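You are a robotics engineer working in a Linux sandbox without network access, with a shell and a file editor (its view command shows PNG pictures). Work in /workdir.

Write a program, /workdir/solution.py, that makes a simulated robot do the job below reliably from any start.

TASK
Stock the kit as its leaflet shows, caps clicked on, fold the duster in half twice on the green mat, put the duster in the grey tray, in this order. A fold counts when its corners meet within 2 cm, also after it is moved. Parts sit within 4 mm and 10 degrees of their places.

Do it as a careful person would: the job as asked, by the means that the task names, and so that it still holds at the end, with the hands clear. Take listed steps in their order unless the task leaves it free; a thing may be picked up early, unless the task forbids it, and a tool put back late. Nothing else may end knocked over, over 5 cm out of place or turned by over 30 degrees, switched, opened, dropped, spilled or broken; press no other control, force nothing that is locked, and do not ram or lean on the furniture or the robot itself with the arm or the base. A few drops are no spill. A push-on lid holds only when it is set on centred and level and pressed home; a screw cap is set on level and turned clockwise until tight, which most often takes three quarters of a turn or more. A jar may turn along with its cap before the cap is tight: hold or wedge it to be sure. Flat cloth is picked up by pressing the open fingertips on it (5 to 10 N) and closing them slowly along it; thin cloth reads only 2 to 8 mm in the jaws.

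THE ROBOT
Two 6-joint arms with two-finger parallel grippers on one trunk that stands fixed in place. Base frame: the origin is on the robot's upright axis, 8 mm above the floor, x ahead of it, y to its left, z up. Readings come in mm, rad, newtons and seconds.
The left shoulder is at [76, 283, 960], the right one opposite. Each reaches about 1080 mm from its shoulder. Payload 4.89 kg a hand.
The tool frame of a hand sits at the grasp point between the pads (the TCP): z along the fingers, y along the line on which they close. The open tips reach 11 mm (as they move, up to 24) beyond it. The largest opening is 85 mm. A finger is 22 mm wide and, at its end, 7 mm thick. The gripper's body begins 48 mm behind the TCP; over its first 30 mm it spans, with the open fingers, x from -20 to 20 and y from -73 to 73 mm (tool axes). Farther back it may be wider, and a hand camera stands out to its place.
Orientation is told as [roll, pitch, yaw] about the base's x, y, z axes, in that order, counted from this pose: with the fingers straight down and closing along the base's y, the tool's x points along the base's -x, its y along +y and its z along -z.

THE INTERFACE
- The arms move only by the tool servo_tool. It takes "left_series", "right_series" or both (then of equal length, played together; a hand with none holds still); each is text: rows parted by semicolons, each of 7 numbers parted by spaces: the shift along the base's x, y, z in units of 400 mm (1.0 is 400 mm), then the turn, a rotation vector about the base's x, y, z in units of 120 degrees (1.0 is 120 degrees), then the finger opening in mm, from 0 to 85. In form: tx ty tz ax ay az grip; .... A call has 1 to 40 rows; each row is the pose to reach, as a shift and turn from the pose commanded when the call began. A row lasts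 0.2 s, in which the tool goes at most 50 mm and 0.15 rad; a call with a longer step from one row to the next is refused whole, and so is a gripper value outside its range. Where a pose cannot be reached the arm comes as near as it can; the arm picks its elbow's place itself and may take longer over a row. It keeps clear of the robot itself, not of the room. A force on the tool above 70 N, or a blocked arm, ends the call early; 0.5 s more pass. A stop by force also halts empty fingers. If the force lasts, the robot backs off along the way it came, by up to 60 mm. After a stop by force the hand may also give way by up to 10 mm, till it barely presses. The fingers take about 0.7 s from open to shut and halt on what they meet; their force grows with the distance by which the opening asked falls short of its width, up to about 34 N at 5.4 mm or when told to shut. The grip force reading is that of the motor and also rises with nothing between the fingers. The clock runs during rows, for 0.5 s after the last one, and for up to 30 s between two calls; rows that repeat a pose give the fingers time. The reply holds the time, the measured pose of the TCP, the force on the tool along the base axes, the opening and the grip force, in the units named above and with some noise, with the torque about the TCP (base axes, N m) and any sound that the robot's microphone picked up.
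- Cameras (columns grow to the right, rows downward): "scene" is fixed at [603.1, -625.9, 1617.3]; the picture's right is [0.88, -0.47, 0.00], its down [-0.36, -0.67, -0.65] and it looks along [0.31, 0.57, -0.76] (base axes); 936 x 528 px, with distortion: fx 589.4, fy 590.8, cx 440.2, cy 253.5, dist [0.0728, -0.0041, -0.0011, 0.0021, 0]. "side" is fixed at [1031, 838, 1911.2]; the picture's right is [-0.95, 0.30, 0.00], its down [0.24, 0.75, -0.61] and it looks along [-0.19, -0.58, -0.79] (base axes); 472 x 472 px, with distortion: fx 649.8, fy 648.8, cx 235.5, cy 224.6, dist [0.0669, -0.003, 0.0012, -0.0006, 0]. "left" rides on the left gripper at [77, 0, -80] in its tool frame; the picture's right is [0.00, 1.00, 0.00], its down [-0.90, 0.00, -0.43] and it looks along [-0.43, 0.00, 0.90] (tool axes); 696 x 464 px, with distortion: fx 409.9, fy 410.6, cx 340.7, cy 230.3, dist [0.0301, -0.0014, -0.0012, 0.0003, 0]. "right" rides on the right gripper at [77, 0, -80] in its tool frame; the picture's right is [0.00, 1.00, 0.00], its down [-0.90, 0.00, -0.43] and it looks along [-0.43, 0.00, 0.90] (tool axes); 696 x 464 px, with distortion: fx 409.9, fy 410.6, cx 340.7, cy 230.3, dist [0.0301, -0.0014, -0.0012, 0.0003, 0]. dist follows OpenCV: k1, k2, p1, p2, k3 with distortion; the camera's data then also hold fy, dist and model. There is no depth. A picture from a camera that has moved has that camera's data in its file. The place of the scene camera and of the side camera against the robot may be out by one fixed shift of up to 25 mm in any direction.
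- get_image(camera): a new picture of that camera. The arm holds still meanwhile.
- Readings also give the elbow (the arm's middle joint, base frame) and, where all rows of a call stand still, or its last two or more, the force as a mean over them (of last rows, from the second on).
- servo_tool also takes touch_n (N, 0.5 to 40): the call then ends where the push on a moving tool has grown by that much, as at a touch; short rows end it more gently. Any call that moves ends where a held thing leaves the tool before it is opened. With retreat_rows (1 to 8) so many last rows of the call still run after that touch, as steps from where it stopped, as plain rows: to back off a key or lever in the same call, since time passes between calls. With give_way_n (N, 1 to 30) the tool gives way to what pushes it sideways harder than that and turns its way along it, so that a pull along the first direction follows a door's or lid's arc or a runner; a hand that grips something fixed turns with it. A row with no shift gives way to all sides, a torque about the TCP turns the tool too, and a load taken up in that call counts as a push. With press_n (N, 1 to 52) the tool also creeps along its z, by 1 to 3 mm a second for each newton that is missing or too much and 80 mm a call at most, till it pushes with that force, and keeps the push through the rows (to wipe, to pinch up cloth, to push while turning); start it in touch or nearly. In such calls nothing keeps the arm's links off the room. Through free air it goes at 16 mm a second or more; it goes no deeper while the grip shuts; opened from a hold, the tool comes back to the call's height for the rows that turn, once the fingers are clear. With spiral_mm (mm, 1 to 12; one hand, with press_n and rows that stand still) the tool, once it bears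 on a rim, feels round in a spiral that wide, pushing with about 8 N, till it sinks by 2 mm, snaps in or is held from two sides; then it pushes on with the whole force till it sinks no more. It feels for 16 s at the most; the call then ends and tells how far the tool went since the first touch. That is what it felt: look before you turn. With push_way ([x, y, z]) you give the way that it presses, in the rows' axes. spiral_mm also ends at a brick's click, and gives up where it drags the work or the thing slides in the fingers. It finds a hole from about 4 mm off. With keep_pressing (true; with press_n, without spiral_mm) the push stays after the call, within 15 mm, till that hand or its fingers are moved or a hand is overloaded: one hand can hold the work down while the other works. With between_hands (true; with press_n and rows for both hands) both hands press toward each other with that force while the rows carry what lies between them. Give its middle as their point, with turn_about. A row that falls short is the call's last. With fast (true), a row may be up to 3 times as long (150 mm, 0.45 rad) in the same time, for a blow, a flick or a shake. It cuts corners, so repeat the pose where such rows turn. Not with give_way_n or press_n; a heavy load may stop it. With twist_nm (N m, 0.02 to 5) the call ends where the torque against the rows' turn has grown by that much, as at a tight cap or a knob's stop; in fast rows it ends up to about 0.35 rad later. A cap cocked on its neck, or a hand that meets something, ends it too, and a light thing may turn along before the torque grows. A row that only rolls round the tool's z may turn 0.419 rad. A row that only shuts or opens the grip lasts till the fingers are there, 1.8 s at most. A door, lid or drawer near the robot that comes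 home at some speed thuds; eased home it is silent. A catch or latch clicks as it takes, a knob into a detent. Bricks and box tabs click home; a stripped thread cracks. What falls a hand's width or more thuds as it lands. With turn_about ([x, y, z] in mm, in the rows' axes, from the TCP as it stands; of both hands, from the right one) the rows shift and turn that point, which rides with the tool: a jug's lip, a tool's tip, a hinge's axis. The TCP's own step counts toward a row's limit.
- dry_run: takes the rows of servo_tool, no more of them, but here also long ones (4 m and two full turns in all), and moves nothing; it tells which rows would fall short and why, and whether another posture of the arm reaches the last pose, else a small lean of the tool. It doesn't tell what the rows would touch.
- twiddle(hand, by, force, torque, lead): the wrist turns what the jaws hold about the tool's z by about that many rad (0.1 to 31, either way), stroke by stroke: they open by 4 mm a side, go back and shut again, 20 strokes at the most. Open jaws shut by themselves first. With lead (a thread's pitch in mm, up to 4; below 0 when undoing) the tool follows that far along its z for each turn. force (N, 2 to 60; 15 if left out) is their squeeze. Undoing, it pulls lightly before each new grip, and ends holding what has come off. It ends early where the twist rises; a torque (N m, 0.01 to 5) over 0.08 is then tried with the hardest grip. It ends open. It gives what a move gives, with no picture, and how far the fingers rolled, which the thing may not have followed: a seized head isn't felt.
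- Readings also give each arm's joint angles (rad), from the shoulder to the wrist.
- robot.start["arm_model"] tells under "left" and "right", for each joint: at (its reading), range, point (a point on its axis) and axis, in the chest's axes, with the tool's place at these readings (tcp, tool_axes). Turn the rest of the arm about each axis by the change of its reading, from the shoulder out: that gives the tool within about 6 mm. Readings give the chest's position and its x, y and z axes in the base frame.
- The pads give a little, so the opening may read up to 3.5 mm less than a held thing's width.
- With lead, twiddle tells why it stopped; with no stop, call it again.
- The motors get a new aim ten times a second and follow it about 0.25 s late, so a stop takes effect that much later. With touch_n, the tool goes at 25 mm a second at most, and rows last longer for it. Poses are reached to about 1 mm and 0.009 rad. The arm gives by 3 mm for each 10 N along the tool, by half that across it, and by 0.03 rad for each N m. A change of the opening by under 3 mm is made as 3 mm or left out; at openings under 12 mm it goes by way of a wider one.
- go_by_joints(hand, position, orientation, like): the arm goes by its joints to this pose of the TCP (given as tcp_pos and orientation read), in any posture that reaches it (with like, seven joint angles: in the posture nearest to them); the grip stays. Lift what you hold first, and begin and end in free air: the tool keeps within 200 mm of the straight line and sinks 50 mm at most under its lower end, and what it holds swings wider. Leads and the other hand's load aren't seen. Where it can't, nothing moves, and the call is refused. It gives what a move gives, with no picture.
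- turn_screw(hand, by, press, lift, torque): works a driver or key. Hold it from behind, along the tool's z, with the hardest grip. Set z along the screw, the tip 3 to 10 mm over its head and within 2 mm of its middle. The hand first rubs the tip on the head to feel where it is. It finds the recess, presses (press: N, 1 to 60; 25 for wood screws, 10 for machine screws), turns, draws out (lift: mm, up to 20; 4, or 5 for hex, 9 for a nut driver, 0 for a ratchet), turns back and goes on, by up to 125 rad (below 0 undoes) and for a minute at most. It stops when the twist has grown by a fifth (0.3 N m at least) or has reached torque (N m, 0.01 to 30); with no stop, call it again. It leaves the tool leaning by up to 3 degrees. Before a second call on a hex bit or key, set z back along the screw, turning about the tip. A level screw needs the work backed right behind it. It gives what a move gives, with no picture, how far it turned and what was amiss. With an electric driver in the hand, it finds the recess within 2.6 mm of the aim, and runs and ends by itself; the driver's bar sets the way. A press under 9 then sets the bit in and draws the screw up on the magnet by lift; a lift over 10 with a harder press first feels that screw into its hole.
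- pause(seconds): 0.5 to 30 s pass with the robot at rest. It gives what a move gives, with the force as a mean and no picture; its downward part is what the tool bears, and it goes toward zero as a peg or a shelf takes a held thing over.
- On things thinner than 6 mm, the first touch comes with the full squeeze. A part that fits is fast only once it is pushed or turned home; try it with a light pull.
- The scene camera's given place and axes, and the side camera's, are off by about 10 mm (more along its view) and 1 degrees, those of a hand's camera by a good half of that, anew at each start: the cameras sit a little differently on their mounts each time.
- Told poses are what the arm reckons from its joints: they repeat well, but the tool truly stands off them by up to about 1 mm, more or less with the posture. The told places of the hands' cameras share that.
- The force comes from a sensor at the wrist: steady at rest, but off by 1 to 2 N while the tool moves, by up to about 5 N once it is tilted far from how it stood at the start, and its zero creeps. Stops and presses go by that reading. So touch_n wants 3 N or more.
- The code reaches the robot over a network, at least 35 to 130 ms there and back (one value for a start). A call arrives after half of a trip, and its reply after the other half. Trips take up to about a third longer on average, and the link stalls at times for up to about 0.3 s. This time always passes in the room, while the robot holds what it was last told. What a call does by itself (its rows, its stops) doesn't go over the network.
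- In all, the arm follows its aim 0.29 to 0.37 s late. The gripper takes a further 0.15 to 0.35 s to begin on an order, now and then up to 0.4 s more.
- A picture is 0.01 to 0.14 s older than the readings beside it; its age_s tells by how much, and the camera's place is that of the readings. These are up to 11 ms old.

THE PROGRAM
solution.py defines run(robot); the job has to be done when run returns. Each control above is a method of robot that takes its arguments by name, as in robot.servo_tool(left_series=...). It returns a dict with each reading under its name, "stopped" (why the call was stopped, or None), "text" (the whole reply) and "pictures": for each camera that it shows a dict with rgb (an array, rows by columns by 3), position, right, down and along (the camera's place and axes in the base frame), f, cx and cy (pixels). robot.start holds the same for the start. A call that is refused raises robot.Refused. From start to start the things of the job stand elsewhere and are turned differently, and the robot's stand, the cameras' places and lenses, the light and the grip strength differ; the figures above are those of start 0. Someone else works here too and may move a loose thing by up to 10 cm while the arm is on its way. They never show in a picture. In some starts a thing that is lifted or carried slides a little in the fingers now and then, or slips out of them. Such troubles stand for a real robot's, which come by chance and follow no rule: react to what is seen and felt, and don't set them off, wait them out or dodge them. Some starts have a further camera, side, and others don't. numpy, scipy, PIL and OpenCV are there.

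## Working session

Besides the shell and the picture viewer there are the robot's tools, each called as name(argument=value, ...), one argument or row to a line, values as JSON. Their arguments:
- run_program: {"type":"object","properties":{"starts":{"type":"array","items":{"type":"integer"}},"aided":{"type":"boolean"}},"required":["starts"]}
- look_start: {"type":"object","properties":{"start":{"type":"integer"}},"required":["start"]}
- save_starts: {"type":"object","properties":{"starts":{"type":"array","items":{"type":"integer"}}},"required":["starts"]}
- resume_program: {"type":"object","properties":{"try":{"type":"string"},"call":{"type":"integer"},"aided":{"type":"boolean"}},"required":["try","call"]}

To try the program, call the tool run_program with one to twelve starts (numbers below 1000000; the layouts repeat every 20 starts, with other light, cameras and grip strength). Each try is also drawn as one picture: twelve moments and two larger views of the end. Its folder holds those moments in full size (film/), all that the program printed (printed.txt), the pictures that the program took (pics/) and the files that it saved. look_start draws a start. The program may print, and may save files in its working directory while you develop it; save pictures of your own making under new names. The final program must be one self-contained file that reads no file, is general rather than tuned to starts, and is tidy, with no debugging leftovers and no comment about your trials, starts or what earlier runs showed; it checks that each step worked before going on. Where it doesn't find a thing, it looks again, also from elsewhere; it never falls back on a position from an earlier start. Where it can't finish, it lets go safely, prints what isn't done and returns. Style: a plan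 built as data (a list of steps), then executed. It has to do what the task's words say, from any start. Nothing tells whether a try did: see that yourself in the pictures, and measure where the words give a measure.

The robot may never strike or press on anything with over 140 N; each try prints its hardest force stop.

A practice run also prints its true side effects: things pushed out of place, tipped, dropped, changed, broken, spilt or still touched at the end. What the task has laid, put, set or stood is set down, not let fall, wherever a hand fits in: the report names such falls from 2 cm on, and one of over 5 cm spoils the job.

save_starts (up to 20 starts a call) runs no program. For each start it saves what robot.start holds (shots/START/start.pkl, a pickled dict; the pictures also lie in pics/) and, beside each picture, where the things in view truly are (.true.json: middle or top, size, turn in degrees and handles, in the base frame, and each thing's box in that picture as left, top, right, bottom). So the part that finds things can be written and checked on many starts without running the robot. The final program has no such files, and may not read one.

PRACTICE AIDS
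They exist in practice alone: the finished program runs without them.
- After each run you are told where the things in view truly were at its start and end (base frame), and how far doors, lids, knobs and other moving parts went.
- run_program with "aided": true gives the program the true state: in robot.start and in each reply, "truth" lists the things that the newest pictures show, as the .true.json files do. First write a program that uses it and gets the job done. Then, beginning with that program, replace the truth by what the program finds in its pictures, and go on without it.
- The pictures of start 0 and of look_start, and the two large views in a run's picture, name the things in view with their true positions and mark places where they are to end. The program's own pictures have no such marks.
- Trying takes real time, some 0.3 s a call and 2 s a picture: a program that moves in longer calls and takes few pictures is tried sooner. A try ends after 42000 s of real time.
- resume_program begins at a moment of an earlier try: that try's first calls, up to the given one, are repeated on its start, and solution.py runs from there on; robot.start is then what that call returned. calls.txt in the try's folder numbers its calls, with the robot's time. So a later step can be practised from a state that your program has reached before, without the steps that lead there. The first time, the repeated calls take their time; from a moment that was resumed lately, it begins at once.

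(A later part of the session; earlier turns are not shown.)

```bash
cd /workdir && ls . dev src && wc -l src/* && cat src/70_cloth.py
```

```text
.:
__pycache__
dev
pics
runs
shots
solution.py
src
start0
v

dev:
b.sh
c1.py
c2.py
c_common.py
calls.py
crop.py
e1.py
e2.py
e3.py
e4.py
ed.py
geo.py
last.sh
lib0.py
mont.py
pics.py
replay.py
s1.py
s2.py
s3.py
s4.py
s5.py
s6.py
show.sh
slips.py
st.py
state.py
t1.py
t10.py
t11.py
t12.py
t13.py
t14.py
t15.py
t16.py
t17.py
t18.py
t2.py
t3.py
t4.py
t5.py
t6.py
t7.py
t8.py
t9.py
tail_common.py
truth.py

src:
00_head.py
10_arm.py
20_vision.py
30_kit.py
40_parts.py
50_plan.py
60_bench.py
70_cloth.py
   96 src/00_head.py
  176 src/10_arm.py
  134 src/20_vision.py
  102 src/30_kit.py
  155 src/40_parts.py
  197 src/50_plan.py
  314 src/60_bench.py
  241 src/70_cloth.py
 1415 total
# -------------------------------------------------------------------------------- the duster

LEAN_AWAY = 0.38
MAT_MARGIN = 10
MAT_GUESSES = [(60, -360), (60, -620), (-150, -360), (300, -420)]
CLOTH_IN_JAWS = 0.8


def patch_corners(shots, frame, colour):
    """The near left, near right, far right and far left corner of the largest patch of a colour."""
    span = np.arange(-360, 360, 1.5)
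    grid = lattice(span, span, [3])
    views = np.array([shot.at(shot.mask(colour), frame(grid)) for shot in shots])
    inside = ((views > 0.5).any(0) & ~(views < 0.5).any(0)).reshape(len(span), -1)
    inside = opened(inside, 1)
    _, labels, stats, _ = cv2.connectedComponentsWithStats(cv2.dilate(np.uint8(inside), disc(8)))
    if stats[1:, 4].max(initial=0) < 4000:
        raise Setback(f"nothing {colour} is to be seen")
    points = grid[(inside & (labels == 1 + stats[1:, 4].argmax())).ravel()] * LEVEL
    angle = (cv2.minAreaRect(np.float32(points[:, :2]))[2] + 45) % 90 - 45
    diagonals = toward(np.radians(angle + np.array([135, 225, 315, 45])))
    return frame(points[np.argmax(points @ diagonals.T, 0)])


def sides(corners):
    """The lengths of the near, right, far and left side."""
    return norm(corners - np.roll(corners, -1, 0), axis=1)


def centred(corners):
    """The frame in the middle of four corners, with x from the near side to the far one."""
    ahead, leftward = np.array([[-1, -1, 1, 1], [1, -1, -1, 1]]) @ corners
    return Pose(corners.mean(0), turn(Z * bearing(ahead + np.cross(leftward, Z))))


def corner_near(shot, guess, outward, sideways):
    """The duster's corner close to a guess, given the ways out across its two edges."""
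    span, ways = np.arange(-45, 46), np.array([outward, sideways])
    grid = lattice(span, span)
    pink = shot.at(shot.mask("pink"), guess + grid @ ways + 3 * Z) > 0.5
    corner = grid[opened(pink.reshape(len(span), -1), 1).ravel()].max(0, initial=span[0])
    if np.abs(corner).max() > 36:
        raise Setback("the duster's corner is not where it should be")
    return guess + corner @ ways


def edge_near(shot, guess, outward):
    """The point of the duster's edge that is next to a guess."""
    steps = np.arange(-30, 30, 0.25)
    band = lattice(steps, np.arange(-24, 25, 3)) @ [outward, np.cross(Z, outward)]
    pink = shot.at(shot.mask("pink"), guess + band + 2 * Z).reshape(len(steps), -1) > 0.5
    offset = np.median([steps[line].max(initial=steps[0]) for line in pink.T])
    if abs(offset) > 24:
        raise Setback("the duster's edge is not where it should be")
    return guess + outward * offset


def tool_at(hand, tips, opening, hinge=None):
    """The tool's pose for a pose of the fingertips."""
    return within_reach(hand, tips + -tips.axis * tip_reach(opening), tips.p, hinge)


def course(frame, *offsets):
    """Copies of a frame, shifted by (ahead, up) offsets."""
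    return [frame + frame.R @ [ahead, 0, up] for ahead, up in offsets]


class Duster:
    """The mat and the duster as last seen, and both hands' work on it."""

    def __init__(self, rig, kit):
        self.rig, self.mat = rig, kit
        self.corners = self.size = self.mat_size = None
        self.grips = {}

    def overview(self, frame, offsets, distance):
        """Pictures from above some points along a frame's x."""
        shots = []
        for target in frame(np.outer(offsets, X)):
            side = bearing(frame.R @ X) - bearing(target - SHOULDER["right"])
            self.rig.opening["right"] = OPEN
            self.rig.go("right", self.rig.view_pose("right", target, distance, 0.1, side))
            shots.append(self.rig.look("right"))
        return shots

    def find(self):
        """Finds the mat and the duster that lies open on it."""
        self.rig.park("left")
        for frame in [self.mat + self.mat.R @ [x, y, 0] for x, y in MAT_GUESSES]:
            with suppress(Setback):
                for _ in range(3):
                    shots = self.overview(frame, (-125, 115), 450)
                    mat, aim = patch_corners(shots, frame, "green"), frame.p
                    frame = centred(mat)
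                    if norm(frame.p - aim) < 25:
                        self.corners = patch_corners(shots, frame, "pink")
                        self.mat, self.mat_size = frame, sides(mat).mean()
                        self.size = sides(self.corners).mean()
                        return
        raise Setback("the duster is not to be seen on the mat")

    def inspect(self, frame):
        self.rig.park("left")
        self.corners = patch_corners(self.overview(frame, (-70, 70), 380), frame, "pink")

    def move(self, ways, step=45):
        """Takes the fingertips of one or both hands through their lists of poses."""
        rig = self.rig
        paths = {hand: [tool_at(hand, tips, rig.opening[hand]) for tips in ways[hand]] for hand in ways}
        stopped = rig.follow(paths, step)
        if stopped or max(norm(rig.pose(hand).p - paths[hand][-1].p) for hand in ways) > 15:
            raise Setback(f"a hand was held up: {rig.reply['stopped']}")

    def look_from(self, hand, tips):
        self.move({hand: [tips]})
        return self.rig.look(hand)

    def rub(self, hand, openings, drift, force):
        """Sets the fingertips on the cloth and goes through the openings, drifting meanwhile."""
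        self.rig.shift(hand, -25 * Z, touch_n=4)
        rows = [(drift * abs(gap - openings[0]) / np.ptp(openings), 0 * Z, gap)
                for gap in np.pad(openings, 2, "edge")]
        if self.rig.send({hand: rows}, press_n=force, push_way=[0, 0, -1]):
            self.rig.press(hand, force, 3)

    def pinch(self, hand, tips, drift=0 * Z):
        """Pinches up cloth from the present opening; gives the fingertips' pose that holds it."""
        rig, opening = self.rig, self.rig.opening[hand]
        for force in (7, 9, 10):
            self.move({hand: [tips + 16 * Z]})
            self.rub(hand, [*range(opening, 11, -4), 0], drift, force)
            if rig.width(hand) > CLOTH_IN_JAWS:
                return tips + drift
            rig.shift(hand, 25 * Z)
            rig.grip(hand, opening)
        raise Setback(f"the {hand} hand gets no hold of the duster")

    def couple(self, left, right):
        """Ties both hands to the frame midway between their tips, with y toward the left hand."""
        frame = Pose((left.p + right.p) / 2, turn(Z * (bearing(left.p - right.p) - np.pi / 2)))
        self.grips = {"left": frame.inverse @ left + Y, "right": frame.inverse @ right + -Y}
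        return frame

    def carry(self, frames, step):
        self.move({hand: [frame @ grip for frame in frames] for hand, grip in self.grips.items()}, step)
        if min(map(self.rig.width, HANDS)) < CLOTH_IN_JAWS:
            raise Setback("the duster has slipped out")

    def leave(self, frame, opening):
        """Opens both hands, then lifts and parts them."""
        self.rig.opening = dict.fromkeys(HANDS, opening)
        self.move({hand: [frame @ grip] * 3 + [frame @ (grip + 70 * Z), frame @ (grip + [0, 50 * SIDE[hand], 150])]
                   for hand, grip in self.grips.items()}, 30)

    def fold_once(self):
        """Lifts the duster by its near corners and lays it down folded, its open side near."""
        rig, tips, scale = self.rig, {}, self.size / 322
        leftward = unit(self.corners[0] - self.corners[1])
        ahead = np.cross(leftward, Z)
        for hand, corner in zip(HANDS, self.corners):
            rig.opening[hand], outward = 40, SIDE[hand] * leftward
            inset = Pose(28 * ahead - 12 * outward, turn(Z * bearing(-outward)) @ DOWN)
            corner = corner_near(self.look_from(hand, inset + corner + 80 * Z), corner, -ahead, outward)
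            tips[hand] = self.pinch(hand, inset + corner)
        border = self.mat_size / 2 - MAT_MARGIN
        edge = self.mat + self.mat.R @ [-border, border - self.size / 2, 0]
        self.carry([self.couple(**tips) + 70 * Z, *course(edge, *scale * np.array([(80, 245), (60, 308)]))], 30)
        self.carry(course(edge, (-35, 308 * scale)), 10)
        rig.pause(2)
        self.carry(course(edge, *scale * np.array([(-35, 299), (15, 286), (55, 260), (158, 137), (124, 105), (61, 44)])), 15)
        ahead, leftward, _ = edge.R.T
        below = [corner_near(rig.look(hand), edge(self.grips[hand].p + 12 * SIDE[hand] * Y), -ahead,
                             SIDE[hand] * leftward) for hand in HANDS]
        edge = Pose(np.mean(below, 0), turn(Z * (bearing(below[0] - below[1]) - np.pi / 2)))
        self.carry(course(edge, (P1 - 10, 22), (P1 - 9, 15), (P1, 8)), 8)
        for hand in HANDS:
            self.rub(hand, [0, *range(12, 45, 4)], -22 * ahead, 4)
        self.leave(*course(edge, (P1 - 22, 6)), 44)
        self.inspect(edge + ahead * self.size / 4)

    def take_middle(self):
        """Pinches both layers of the once folded duster half way along its two long sides."""
        rig, strip = self.rig, centred(self.corners)
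        (ahead, leftward, _), upright = strip.R.T, strip.R @ DOWN
        near, far = self.corners.reshape(2, 2, 3).mean(1) - P2 * leftward
        rig.park("right")
        rig.opening = dict.fromkeys(HANDS, 36)
        shot = self.look_from("left", Pose(near + 40 * ahead + 60 * Z, turn(leftward * 0.15) @ upright))
        near = edge_near(shot, near, -ahead) + P3 * ahead
        leant = [tool_at("left", Pose(near, turn(-leftward * lean) @ upright), 36, leftward).R
                 for lean in (0.14, LEAN_AWAY)]
        left = Pose(self.pinch("left", Pose(near, leant[0])).p, leant[1])
        self.move({"left": [left + 7 * Z]})
        shot = self.look_from("right", Pose(far + 40 * ahead + 70 * Z, upright))
        return self.couple(left, self.pinch("right", Pose(edge_near(shot, far, ahead) - 9 * ahead, upright)))

    def fold_again(self):
        """Lifts the duster by its middle, so that it hangs double, and draws it flat onto the mat."""
        spine, hang = self.take_middle(), self.size / 2 - 12
        self.carry([spine + 50 * Z], 12)
        self.rig.look("left")
        self.carry(course(spine, (0, hang + 20), (-25, hang + 20)), 12)
        self.lay(spine + spine.R @ X * -25, hang, 25)
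        self.inspect(Pose(spine(X * self.size / 4), self.mat.R))

    def lay(self, frame, hang, drag):
        """Lets the hanging duster down at a frame and draws it out along x, so that it lies taut."""
        self.rig.pause(1)
        slope = hang * np.array([(0, 1.1), (0.2, 1), (0.42, 0.83), (0.8, 0.42), (1.03, 0.16)])
        self.carry(course(frame, *slope, (hang + drag, 12)), 10)
        self.leave(*course(frame, (hang + drag + 6, 12)), 30)

    def take_spine(self):
        """Sweeps the spine of the twice folded duster up into both hands."""
        rig, tips, square = self.rig, {}, centred(self.corners)
        (ahead, leftward, _), upright = square.R.T, square.R @ DOWN
        rig.park("right")
        for hand, corner in zip(HANDS, self.corners[[0, 3]]):
            rig.opening[hand], outward = 44, -SIDE[hand] * ahead
            inset = Pose(-17 * leftward - 25 * outward, turn(-ahead * 0.1) @ upright)
            corner = corner_near(self.look_from(hand, inset + corner + 80 * Z), corner, leftward, outward)
            grip = self.pinch(hand, inset + corner, -22 * leftward).p
            tips[hand] = Pose(grip, turn(-leftward * LEAN_AWAY * (hand == "left")) @ upright)
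            self.move({hand: [tips[hand] + 8 * Z]})
        return self.couple(**tips)

    def stow(self, kit):
        """Lifts the folded duster by its spine, turns it to face the robot and lays it in the tray."""
        spine, hang = self.take_spine(), self.size / 2 - 35
        self.carry(course(spine, (-5, 30), (-50, 90), (-60, hang + 35)), 12)
        landing = kit + kit.R @ [-93, 0, TRAY_FLOOR]
        start, spin = spine(-60 * X), turn_between(spine.R, kit.R)
        self.carry([Pose(start + (landing.p - start) * share + Z * (hang + 55), turn(spin * share) @ spine.R)
                    for share in np.linspace(0, 1, 20)] + [landing + Z * (hang + 12)], 25)
        self.lay(landing, hang, 18)
        self.inspect(kit)


P1, P2, P3 = 43, 7, 10
```

```bash
cd /workdir && cat src/00_head.py src/10_arm.py && cat dev/b.sh dev/tail_common.py dev/c_common.py dev/c1.py dev/s5.py dev/show.sh dev/pics.py dev/calls.py dev/state.py dev/ed.py
```

```text
"""Stocks the cleaning kit, folds the duster twice on the mat and lays it in the tray.

Lengths are in mm, angles in rad and forces in N. The kit's frame has its origin on the table
under the middle of the tray, x toward the row of sockets, y along that row and z up.
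"""
from collections import Counter
from contextlib import suppress
from dataclasses import dataclass
from itertools import permutations, product

import cv2
import numpy as np
from scipy.optimize import least_squares
from scipy.spatial.transform import Rotation


class Setback(Exception):
    """A step did not turn out as meant."""


# ---------------------------------------------------------------------------------- geometry

X, Y, Z = np.eye(3)
LEVEL = X + Y
DOWN = np.diag([-1.0, 1.0, -1.0])
norm = np.linalg.norm


def unit(vector):
    return vector / np.maximum(norm(vector, axis=-1, keepdims=True), 1e-9)


def turn(rotation_vector):
    return Rotation.from_rotvec(rotation_vector).as_matrix()


def turn_between(start, end):
    return Rotation.from_matrix(end @ start.T).as_rotvec()


def swing(start, end):
    """The shortest rotation vector that takes one direction to another."""
    axis = np.cross(start, end)
    return unit(axis) * np.arctan2(norm(axis), start @ end)


def bearing(vector):
    return np.arctan2(vector[..., 1], vector[..., 0])


def toward(angle):
    return np.stack([np.cos(angle), np.sin(angle), np.zeros_like(angle)], -1)


def lattice(*ranges):
    return np.stack(np.meshgrid(*ranges, indexing="ij"), -1).reshape(-1, len(ranges)).astype(float)


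def lathe(profile, sides=32):
    """Points on a body of revolution about z, from (height, radius) pairs."""
    ring = toward(np.linspace(0, 2 * np.pi, sides, endpoint=False))
    return np.vstack([ring * radius + Z * height for height, radius in profile])


@dataclass(frozen=True, eq=False)
class Pose:
    """A place p and axes R; calling it carries points from its frame into the outer one."""
    p: np.ndarray
    R: np.ndarray

    def __call__(self, points):
        return np.asarray(points, float) @ self.R.T + self.p

    def __matmul__(self, other):
        return Pose(self(other.p), self.R @ other.R)

    def __add__(self, shift):
        return Pose(self.p + shift, self.R)

    @property
    def inverse(self):
        return Pose(-self.p @ self.R, self.R.T)

    @property
    def axis(self):
        return self.R[..., 2]

    def turned(self, rotation_vector, pivot):
        rotation = turn(rotation_vector)
        return Pose(pivot + rotation @ (self.p - pivot), rotation @ self.R)

    def nudged(self, change):
        """Shifted (mm) and turned (mrad) in its own axes."""
        return self @ Pose(change[:3], turn(change[3:] / 1000))


# -------------------------------------------------------------------------------------- arms

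HANDS = ("left", "right")
SIDE = {"left": 1, "right": -1}
SHOULDER = {hand: np.array([60.0, 420.0 * SIDE[hand], 960.0]) for hand in HANDS}
MIN_STRETCH, MAX_STRETCH = 200, 806
MAX_ROLL = 2.8
OPEN = 85


def tip_reach(opening):
    """How far the fingertips stand beyond the TCP."""
    return 24.5 - 57.15 * (1 - np.sqrt(1 - (opening / 114.3 - 0.1) ** 2))


def wrist(hand, pose):
    """The three wrist joints, the arm's stretch and the last joint's roll at tool poses."""
    last = pose.p - 242 * pose.axis
    offset = (last - SHOULDER[hand]) * LEVEL
    heading = bearing(offset) + SIDE[hand] * np.arcsin(127 / np.maximum(norm(offset, axis=-1), 127))
    across = toward(heading + np.pi / 2)
    back = unit(np.cross(across, pose.axis))
    middle = last + 100 * back
    first = middle + SIDE[hand] * 127 * across
    roll = np.arctan2(np.sum(pose.R[..., 1] * back, -1), np.sum(pose.R[..., 0] * back, -1))
    arm = first - SHOULDER[hand]
    stretch = norm(arm, axis=-1) * (np.sum(arm * toward(heading), -1) > 100)
    return np.stack([first, middle, last], -2), stretch, roll


def within_reach(hand, pose, pivot, hinge=None):
    """The pose, leant about the pivot as little as the arm's length calls for."""
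    hinge = unit(np.cross(pivot - SHOULDER[hand], Z)) if hinge is None else hinge
    for lean in sorted(np.arange(-1, 1, 0.01), key=abs):
        leant = pose.turned(hinge * lean, pivot)
        if MIN_STRETCH < wrist(hand, leant)[1] < MAX_STRETCH:
            return leant
    raise Setback(f"the {hand} arm does not reach")


def attitude(hand, pose):
    """The tool's lean and yaw, the yaw counted so that the last joint stays in its range."""
    lean = swing(-Z, pose.axis)
    yaw = bearing(turn(-lean) @ -pose.R[:, 0])
    rough = bearing(pose.p - SHOULDER[hand]) + wrist(hand, pose)[2]
    return lean + Z * (yaw + 2 * np.pi * np.round((rough - yaw) / (2 * np.pi)))


def trace(paths, step):
    """Fills in each hand's list of poses with steps short enough for a row, the hands in time."""
    knots = np.array([[[pose.p, attitude(hand, pose)] for pose in path]
                      for hand, path in paths.items()]).swapaxes(0, 1)
    track = [knots[0]]
    for here, there in zip(knots, knots[1:]):
        count = 1 + int((norm(there - here, axis=-1) / [step, 0.12]).max())
        track += list(np.linspace(here, there, count + 1)[1:])
    return {hand: [Pose(p, turn(angles * LEVEL) @ turn(angles * Z) @ DOWN) for p, angles in own]
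            for hand, own in zip(paths, np.swapaxes(track, 0, 1))}


def in_range(hand, pose):
    """The pose, shifted toward or away from the shoulder as far as the arm's length calls for."""
    while wrist(hand, pose)[1] < MIN_STRETCH:
        pose += 3 * X
    while wrist(hand, pose)[1] > MAX_STRETCH + 8:
        pose += 3 * unit((SHOULDER[hand] - pose.p) * LEVEL)
    return pose


def finger_boxes(opening):
    """The fingers and their links as boxes, each a range of the tool's x, y and z."""
    tip = tip_reach(opening)
    return [((-wide, wide), (side * opening / 2, side * min(opening / 2 + thick, 73)),
             (tip - back, tip - front))
            for wide, thick, front, back in ((11, 7.5, 0, 6), (11, 13.5, 6, 40), (15, 32, 40, 55),
                                             (18, 45, 55, 70), (20, 73, 70, 120))
            for side in (-1, 1)]


class Rig:
    """The robot, moved by absolute poses, with its newest readings."""

    def __init__(self, robot):
        self.robot = robot
        self.reply = robot.start
        self.clicked = False
        self.opening = dict.fromkeys(HANDS, OPEN)
        self.trim = {hand: np.zeros(6) for hand in HANDS}
        self.gain = {hand: np.ones(3) for hand in HANDS}
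        self.mount = {hand: self.pose(hand).inverse @ Shot(robot.start["pictures"][hand]).pose
                      for hand in HANDS}

    def pose(self, hand):
        axes = Rotation.from_euler("xyz", self.reply[f"{hand}_orientation"]).as_matrix() @ DOWN
        return Pose(np.array(self.reply[f"{hand}_tcp_pos"], float), axes)

    def width(self, hand):
        return self.reply[f"{hand}_gripper_width"]

    def look(self, hand):
        self.pause(0.5)
        picture = self.robot.get_image(camera=hand)["pictures"][hand]
        shot = Shot(picture, self.trim[hand], self.gain[hand])
        for box in finger_boxes(self.width(hand))[:6]:
            shot.hidden |= shot.cover(self.pose(hand)(lattice(*box)))
        return shot

    def pause(self, seconds):
        self.reply = self.robot.pause(seconds=seconds)

    def send(self, rows, **options):
        """Plays rows of (shift, turn, opening) for each hand; tells whether they were stopped."""
        series = {}
        for hand, steps in rows.items():
            numbers = [[*shift / 400, *spin / np.radians(120), gap] for shift, spin, gap in steps]
            series[f"{hand}_series"] = ";".join(" ".join(f"{n:.6f}" for n in row) for row in numbers)
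            self.opening[hand] = steps[-1][2]
        self.reply = self.robot.servo_tool(**series, **options)
        heard = self.reply["text"].partition("heard")[2].partition("\n")[0]
        self.clicked |= "snap" in heard or "click" in heard
        return bool(self.reply["stopped"])

    def follow(self, paths, step=45, **options):
        """Takes the hands through their lists of poses; tells whether they were stopped."""
        tracks = trace({hand: [self.pose(hand), *path] for hand, path in paths.items()}, step)
        for first in range(0, min(map(len, tracks.values())) - 1, 40):
            rows = {hand: [(pose.p - track[first].p, turn_between(track[first].R, pose.R),
                            self.opening[hand]) for pose in track[first + 1:first + 41]]
                    for hand, track in tracks.items()}
            if self.send(rows, **options):
                return True
        return False

    def go(self, hand, *path, step=45):
        """Moves one hand through free air."""
        if self.follow({hand: path}, step) or norm(self.pose(hand).p - path[-1].p) > 25:
            raise Setback(f"the {hand} hand was held up: {self.reply['stopped']}")

    def settle(self, hand, point, place):
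        """Takes up what little a point of the tool is off its place."""
        for _ in range(3):
            if norm(place - self.pose(hand)(point)) > 0.5:
                self.shift(hand, place - self.pose(hand)(point))
        if norm(place - self.pose(hand)(point)) > 3:
            raise Setback(f"the {hand} hand falls short")

    def shift(self, hand, shift, step=45, **options):
        return self.follow({hand: [self.pose(hand) + shift]}, step, **options)

    def grip(self, hand, opening, rows=1, **options):
        return self.send({hand: [(0 * Z, 0 * Z, opening)] * rows}, **options)

    def press(self, hand, force, rows=6, **options):
        self.grip(hand, self.opening[hand], rows, press_n=force, push_way=[0, 0, -1], **options)

    def relax(self, hand):
        """Gives way as far as the arm is sprung by a push."""
        force = np.array(self.reply[f"{hand}_ft_force"])
        if norm(force) > 5:
            self.shift(hand, force * [0.13, 0.13, 0.25])

    def park(self, hand):
        """Lifts the hand and draws it back to its own side."""
        now = self.pose(hand)
        rest = SHOULDER[hand] + [400, 130 * SIDE[hand], 100]
        risen = Pose(now.p * LEVEL + Z * max(now.p[2], rest[2] - 80), now.R)
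        self.go(hand, in_range(hand, risen), Pose(rest, DOWN))

    def view_pose(self, hand, target, distance, tilt, side=0.0, roll=0.0):
        """The tool pose from which the camera has the target in the part clear of the fingers."""
        sight = turn(Z * (bearing(target - SHOULDER[hand]) + side)) @ turn(-Y * tilt)
        axes = sight @ np.column_stack([Y, X, -Z]) @ turn(Z * roll) @ turn(-X * 0.2)
        camera = Pose(target + distance * sight[:, 2], axes)
        return within_reach(hand, camera @ self.mount[hand].inverse, target)


#!/bin/bash
cd /workdir; if [ -z "$1" ]; then cat src/*.py > solution.py; else cat src/*.py dev/tail_common.py "${@/#/dev/}" > solution.py; fi; python3 -m py_compile solution.py; wc -l solution.py

import pickle,time,traceback,functools
np.set_printoptions(precision=2,suppress=True,linewidth=200)
G={'T':[],'n':0,'rec':[]}
def log(*a):
    line=' '.join(str(x) for x in a)
    if G.get('replay'): print(line); return
    with open('log.txt','a') as f: f.write(line+'\n')
def tfind(tr,name): return [t for t in tr if t['name']==name]
TN={'white bottle':'contact cleaner bottle','teal bottle':'screen cleaner bottle','swab tube':'swab tube','red brush':'soft brush','yellow brush':'brass brush','pen':'contact pen','bottle cap':'bottle cap','pen cap':'pen cap'}
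def terr(part):
    c=part.pose(Z*part.kind.length/2); L=tfind(G['T'],TN[part.kind.name])
    if not L: return 'no truth'
    t=min(L,key=lambda t:norm(t['centre']-c)); return f"{(c-t['centre']).round(1)} tilt {t['tilt']}/{np.degrees(np.arccos(np.clip(part.pose.axis[2],-1,1))):.0f}"+(f" yaw {t['yaw']}/{np.degrees(bearing(part.pose.axis)):.0f}" if t['tilt']>5 else '')
def brief(r,h='left'):
    extra=[l[:70] for l in r['text'].split('\n') if not l.startswith(('left','right','chest','time_s'))]
    return f"t={r['time_s']} p={r[h+'_tcp_pos']} F={r[h+'_ft_force']} w={r[h+'_gripper_width']} gf={r[h+'_gripper_force']} {extra or ''}"
class Recorder:
    def __init__(s,robot):
        s.robot=robot; s.start=robot.start; s.Refused=robot.Refused; s.note('start',{},robot.start)
    def note(s,name,kw,r):
        if r.get('truth'): G['T']=r['truth']
        G['rec'].append((name,kw,{**r,'pictures':{c:{k:v for k,v in p.items() if k!='rgb'} for c,p in r.get('pictures',{}).items()}}))
        for l in r.get('text','').split('\n') if name!='start' else []:
            if l.startswith('heard') or (l.startswith('stopped') and 'as much as was asked' not in l) or 'went since' in l: log('     !',G['n'],l[:110])
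    def __getattr__(s,name):
        def call(**kw):
            G['n']+=1; r=getattr(s.robot,name)(**kw); s.note(name,kw,r); return r
        return call
    def save(s):
        if not G.get('replay'): pickle.dump(G['rec'],open('rec.pkl','wb'))
def after(owner,name):
    def deco(f):
        old=owner[name] if isinstance(owner,dict) else getattr(owner,name)
        @functools.wraps(old)
        def new(*a,**k):
            r=old(*a,**k); f(r,*a,**k); return r
        owner.__setitem__(name,new) if isinstance(owner,dict) else setattr(owner,name,new)
    return deco
def heldnow(b): return Part(b.held.kind,b.rig.pose('left')@b.held.pose)
def traytruth(kit):
    L=tfind(G['T'],'grey tray'); return (kit.p+4*Z-L[0]['top'],round(np.degrees(bearing(kit.R[:,0]))-L[0]['yaw']-90,1).item()) if L else ''
@after(globals(),'calibrate')
def _(r,rig,hand,kit): log('cal',hand,r.p,rig.trim[hand],rig.gain[hand],*traytruth(r))
@after(Bench,'survey')
def _(r,b,*a): log('survey',G['n'],len(b.loose),'; '.join(f'{p.kind.name} {terr(p)}' for p in b.loose if 'no' in terr(p) or max(abs(float(v)) for v in terr(p)[1:].split(']')[0].split())>2.5) if G['T'] else [p.kind.name for p in b.loose])
@after(Bench,'take')
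def _(r,b,part,g): log(' take',G['n'],part.kind.name,'price',round(g.price,1),'lean',*(round(norm(attitude('left',p)[:2]),2) for p in (g.take,g.leave)),terr(heldnow(b)),b.rig.width('left'),b.rig.reply['left_gripper_force'])
@after(Bench,'track_kit')
def _(r,b,shot,sh,i=None): log('  track',G['n'],i,r,*traytruth(b.kit),terr(b.seat(b.stacks[i][-1],i)) if i is not None and b.stacks[i] else '','held '+terr(heldnow(b)) if b.held else '')
@after(Bench,'check_hold')
def _(r,b,*a): log('  HOLD',G['n'],terr(heldnow(b)))
@after(Bench,'lower')
def _(r,b,axes,foot,*a): log('  lower',G['n'],round(b.height_over(foot),1),terr(heldnow(b)))
@after(globals(),'bore_shade')
def _(r,shot,cap): log('  bore',G['n'],round(float(r),2),terr(cap))
def dtruth(d):
    L=tfind(G['T'],'duster')
    if not L: return 'no truth'
    t=L[0]; C=d.mat.inverse(np.array(t['own_corners'])); K=d.mat.inverse(np.array(t['corners']))
    D=norm(C[:,None]-C,axis=2); own=d.mat.inverse(d.corners)
    err=[(o-K[norm(K-o,axis=1).argmin()])[:2].round().astype(int).tolist() for o in own]
    return f"own {C.round().astype(int).tolist()} f1 {D[0,3]:.0f} {D[1,2]:.0f} all {D.max():.0f} top {t['top_z']-d.mat.p[2]:.0f} open {t['lies_open']} sides {sides(d.corners).round().astype(int).tolist()} err {err}".replace(', ',',')
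@after(Duster,'find')
def _(r,d): m=tfind(G['T'],'green mat'); log('find',G['n'],(d.mat.p-m[0]['top']).round(1) if m else '',round(d.mat_size),round(d.size),dtruth(d))
@after(Duster,'inspect')
def _(r,d,*a): log('insp',G['n'],dtruth(d))
@after(Duster,'pinch')
def _(r,d,hand,*a): log(' pinch',G['n'],hand,d.rig.width(hand),d.mat.inverse(r.p).round())
def run(robot):
    robot=Recorder(robot)
    try:
        rig=Rig(robot); rig.park('right'); kit=search_kit(rig); rig.park('left')
        calibrate(rig,'right',kit); rig.park('right'); kit=calibrate(rig,'left',kit)
        d=Duster(rig,kit); d.find(); d.fold_once(); d.fold_again(); d.stow(kit)
        log('DONE')
    except Exception: log('FAIL',G['n'],traceback.format_exc()[-400:],brief(rig.reply),brief(rig.reply,'right')); [robot.get_image(camera=c) for c in ('left','right','scene')]
    finally: robot.save()

@after(Rig,'send')
def _(r,rig,*a,**k):
    if k.get('press_n') or k.get('touch_n',0)>6: log('   press',G['n'],k.get('press_n'),k.get('touch_n'),brief(rig.reply)[:80])
def run(robot):
    robot=Recorder(robot)
    try:
        rig=Rig(robot); rig.park('right')
        b=Bench(rig,calibrate(rig,'left',search_kit(rig)))
        for kind,i in ((WHITE,0),(TEAL,1),(TUBE,2),(CAP,0),(CAP,1),(CAP,2),(SOFT,3),(BRASS,4),(PEN,5),(PEN_CAP,5)):
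            for k in range(3):
                try: (b.cap if kind in CAP_SEAT else b.stand)(kind,i); break
                except Setback as e:
                    log('SETBACK',G['n'],e,brief(rig.reply)); robot.get_image(camera='scene')
                    b.recover()
        log('DONE')
    except Exception: log('FAIL',traceback.format_exc()[-500:]); rig.look('left'); robot.get_image(camera='scene')
    finally: robot.save()
#!/bin/bash
# show.sh RUN [grep pattern]
for d in /workdir/runs/$1*; do echo == $(basename $d); grep -vE '^ +(File|~|\^)|^cal|^find' $d/log.txt | grep -E "${2:-.}" | sed 's/ err .*//' | cut -c1-${3:-200}; done
"""pics.py COLS WIDTH RUN:START:from-to ... -> /tmp/m.png of the pictures taken in those calls"""
import sys; from replay import *
ims=[];labs=[]
for job in sys.argv[3:]:
    f=Fake(rundir(job))
    for rng in job.split(':')[2].split(','):
        a,b=(list(map(int,rng.split('-')))*2)[:2]
        for n in sorted(f.ids):
            if a<=n<=b:
                for c,p in f.get(n)['pictures'].items(): ims.append(p['rgb'][...,::-1]); labs.append(f"{job.split(':')[1]}:{n} {c[0]}")
cv2.imwrite('/tmp/m.png',mont(ims,int(sys.argv[1]),int(sys.argv[2]),labs))
import sys; from replay import *
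for job in sys.argv[1:]:
    rec=pickle.load(open(rundir(job)+'/rec.pkl','rb')); print(job)
    for rng in job.split(':')[2].split(','):
      a,b=(list(map(int,rng.split('-')))*2)[:2]
      for n in range(a,min(b+1,len(rec))):
        name,kw,r=rec[n]
        if name!='servo_tool': continue
        print(n,r['time_s'],{k:v for k,v in kw.items() if k.endswith('_n') or 'spiral' in k} or '',*(f"{h[0]}{kw[h+'_series'].count(';')+1} {r[h+'_tcp_pos']} F{r[h+'_ft_force']} w{r[h+'_gripper_width']}".replace(', ',',') for h in ('left','right') if h+'_series' in kw),(r['stopped'] or '')[:32])
"""state.py RUN:START:CALL ... -> dev/st.py with rig/duster state at those calls"""
import sys; from replay import *
out={}
for job in sys.argv[1:]:
    d=rundir(job); n=int(job.split(':')[2]); S=load(d+'/solution.py'); S.G['replay']=True; S.log=lambda *a:None
    box={}
    S.after(S.Duster,'__init__')(lambda r,dd,rig,kit,*a: box.update(d=dd,kit=kit))
    f=Fake(d,n)
    try: S.run(f)
    except End: pass
    D=box['d']; r=D.rig; L=lambda a:np.round(a,5).tolist(); P=lambda p:(L(p.p),L(S.Rotation.from_matrix(p.R).as_rotvec()))
    out[job]=dict(key=L(r.reply['right_tcp_pos']),mat=P(D.mat),kit=P(box['kit']),corners=L(D.corners),size=L(D.size),trim={h:L(v) for h,v in r.trim.items()},gain={h:L(v) for h,v in r.gain.items()},mount={h:P(v) for h,v in r.mount.items()},opening={h:float(v) for h,v in r.opening.items()})
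open('/workdir/dev/st.py','w').write('STATES='+repr(out)+'''
def resume(robot):
    s=min(STATES.values(),key=lambda s:norm(np.subtract(s['key'],robot.start['right_tcp_pos']))); P=lambda a:Pose(np.array(a[0]),turn(a[1]))
    rig=Rig.__new__(Rig); rig.robot=robot; rig.reply=robot.start; rig.clicked=False; rig.opening=s['opening']
    rig.trim={h:np.array(v) for h,v in s['trim'].items()}; rig.gain={h:np.array(v) for h,v in s['gain'].items()}; rig.mount={h:P(v) for h,v in s['mount'].items()}
    d=Duster(rig,P(s['mat'])); d.corners=np.array(s['corners']); d.size=s['size']; d.mat_size=412
    return rig,d,P(s['kit'])
''')
def sub(f,a,b):
    import glob
    f=glob.glob(f'/workdir/src/{f}*')[0] if f[0].isdigit() else f
    s=open(f).read(); assert s.count(a)==1,(f,a,s.count(a)); open(f,'w').write(s.replace(a,b))
def cut(f,a,z,b):
    import glob
    f=glob.glob(f'/workdir/src/{f}*')[0] if f[0].isdigit() else f
    s=open(f).read(); assert s.count(a)==1,(f,a,s.count(a)); i=s.index(a); j=s.index(z,i+len(a)) if z else len(s); open(f,'w').write(s[:i]+b+s[j:])
```

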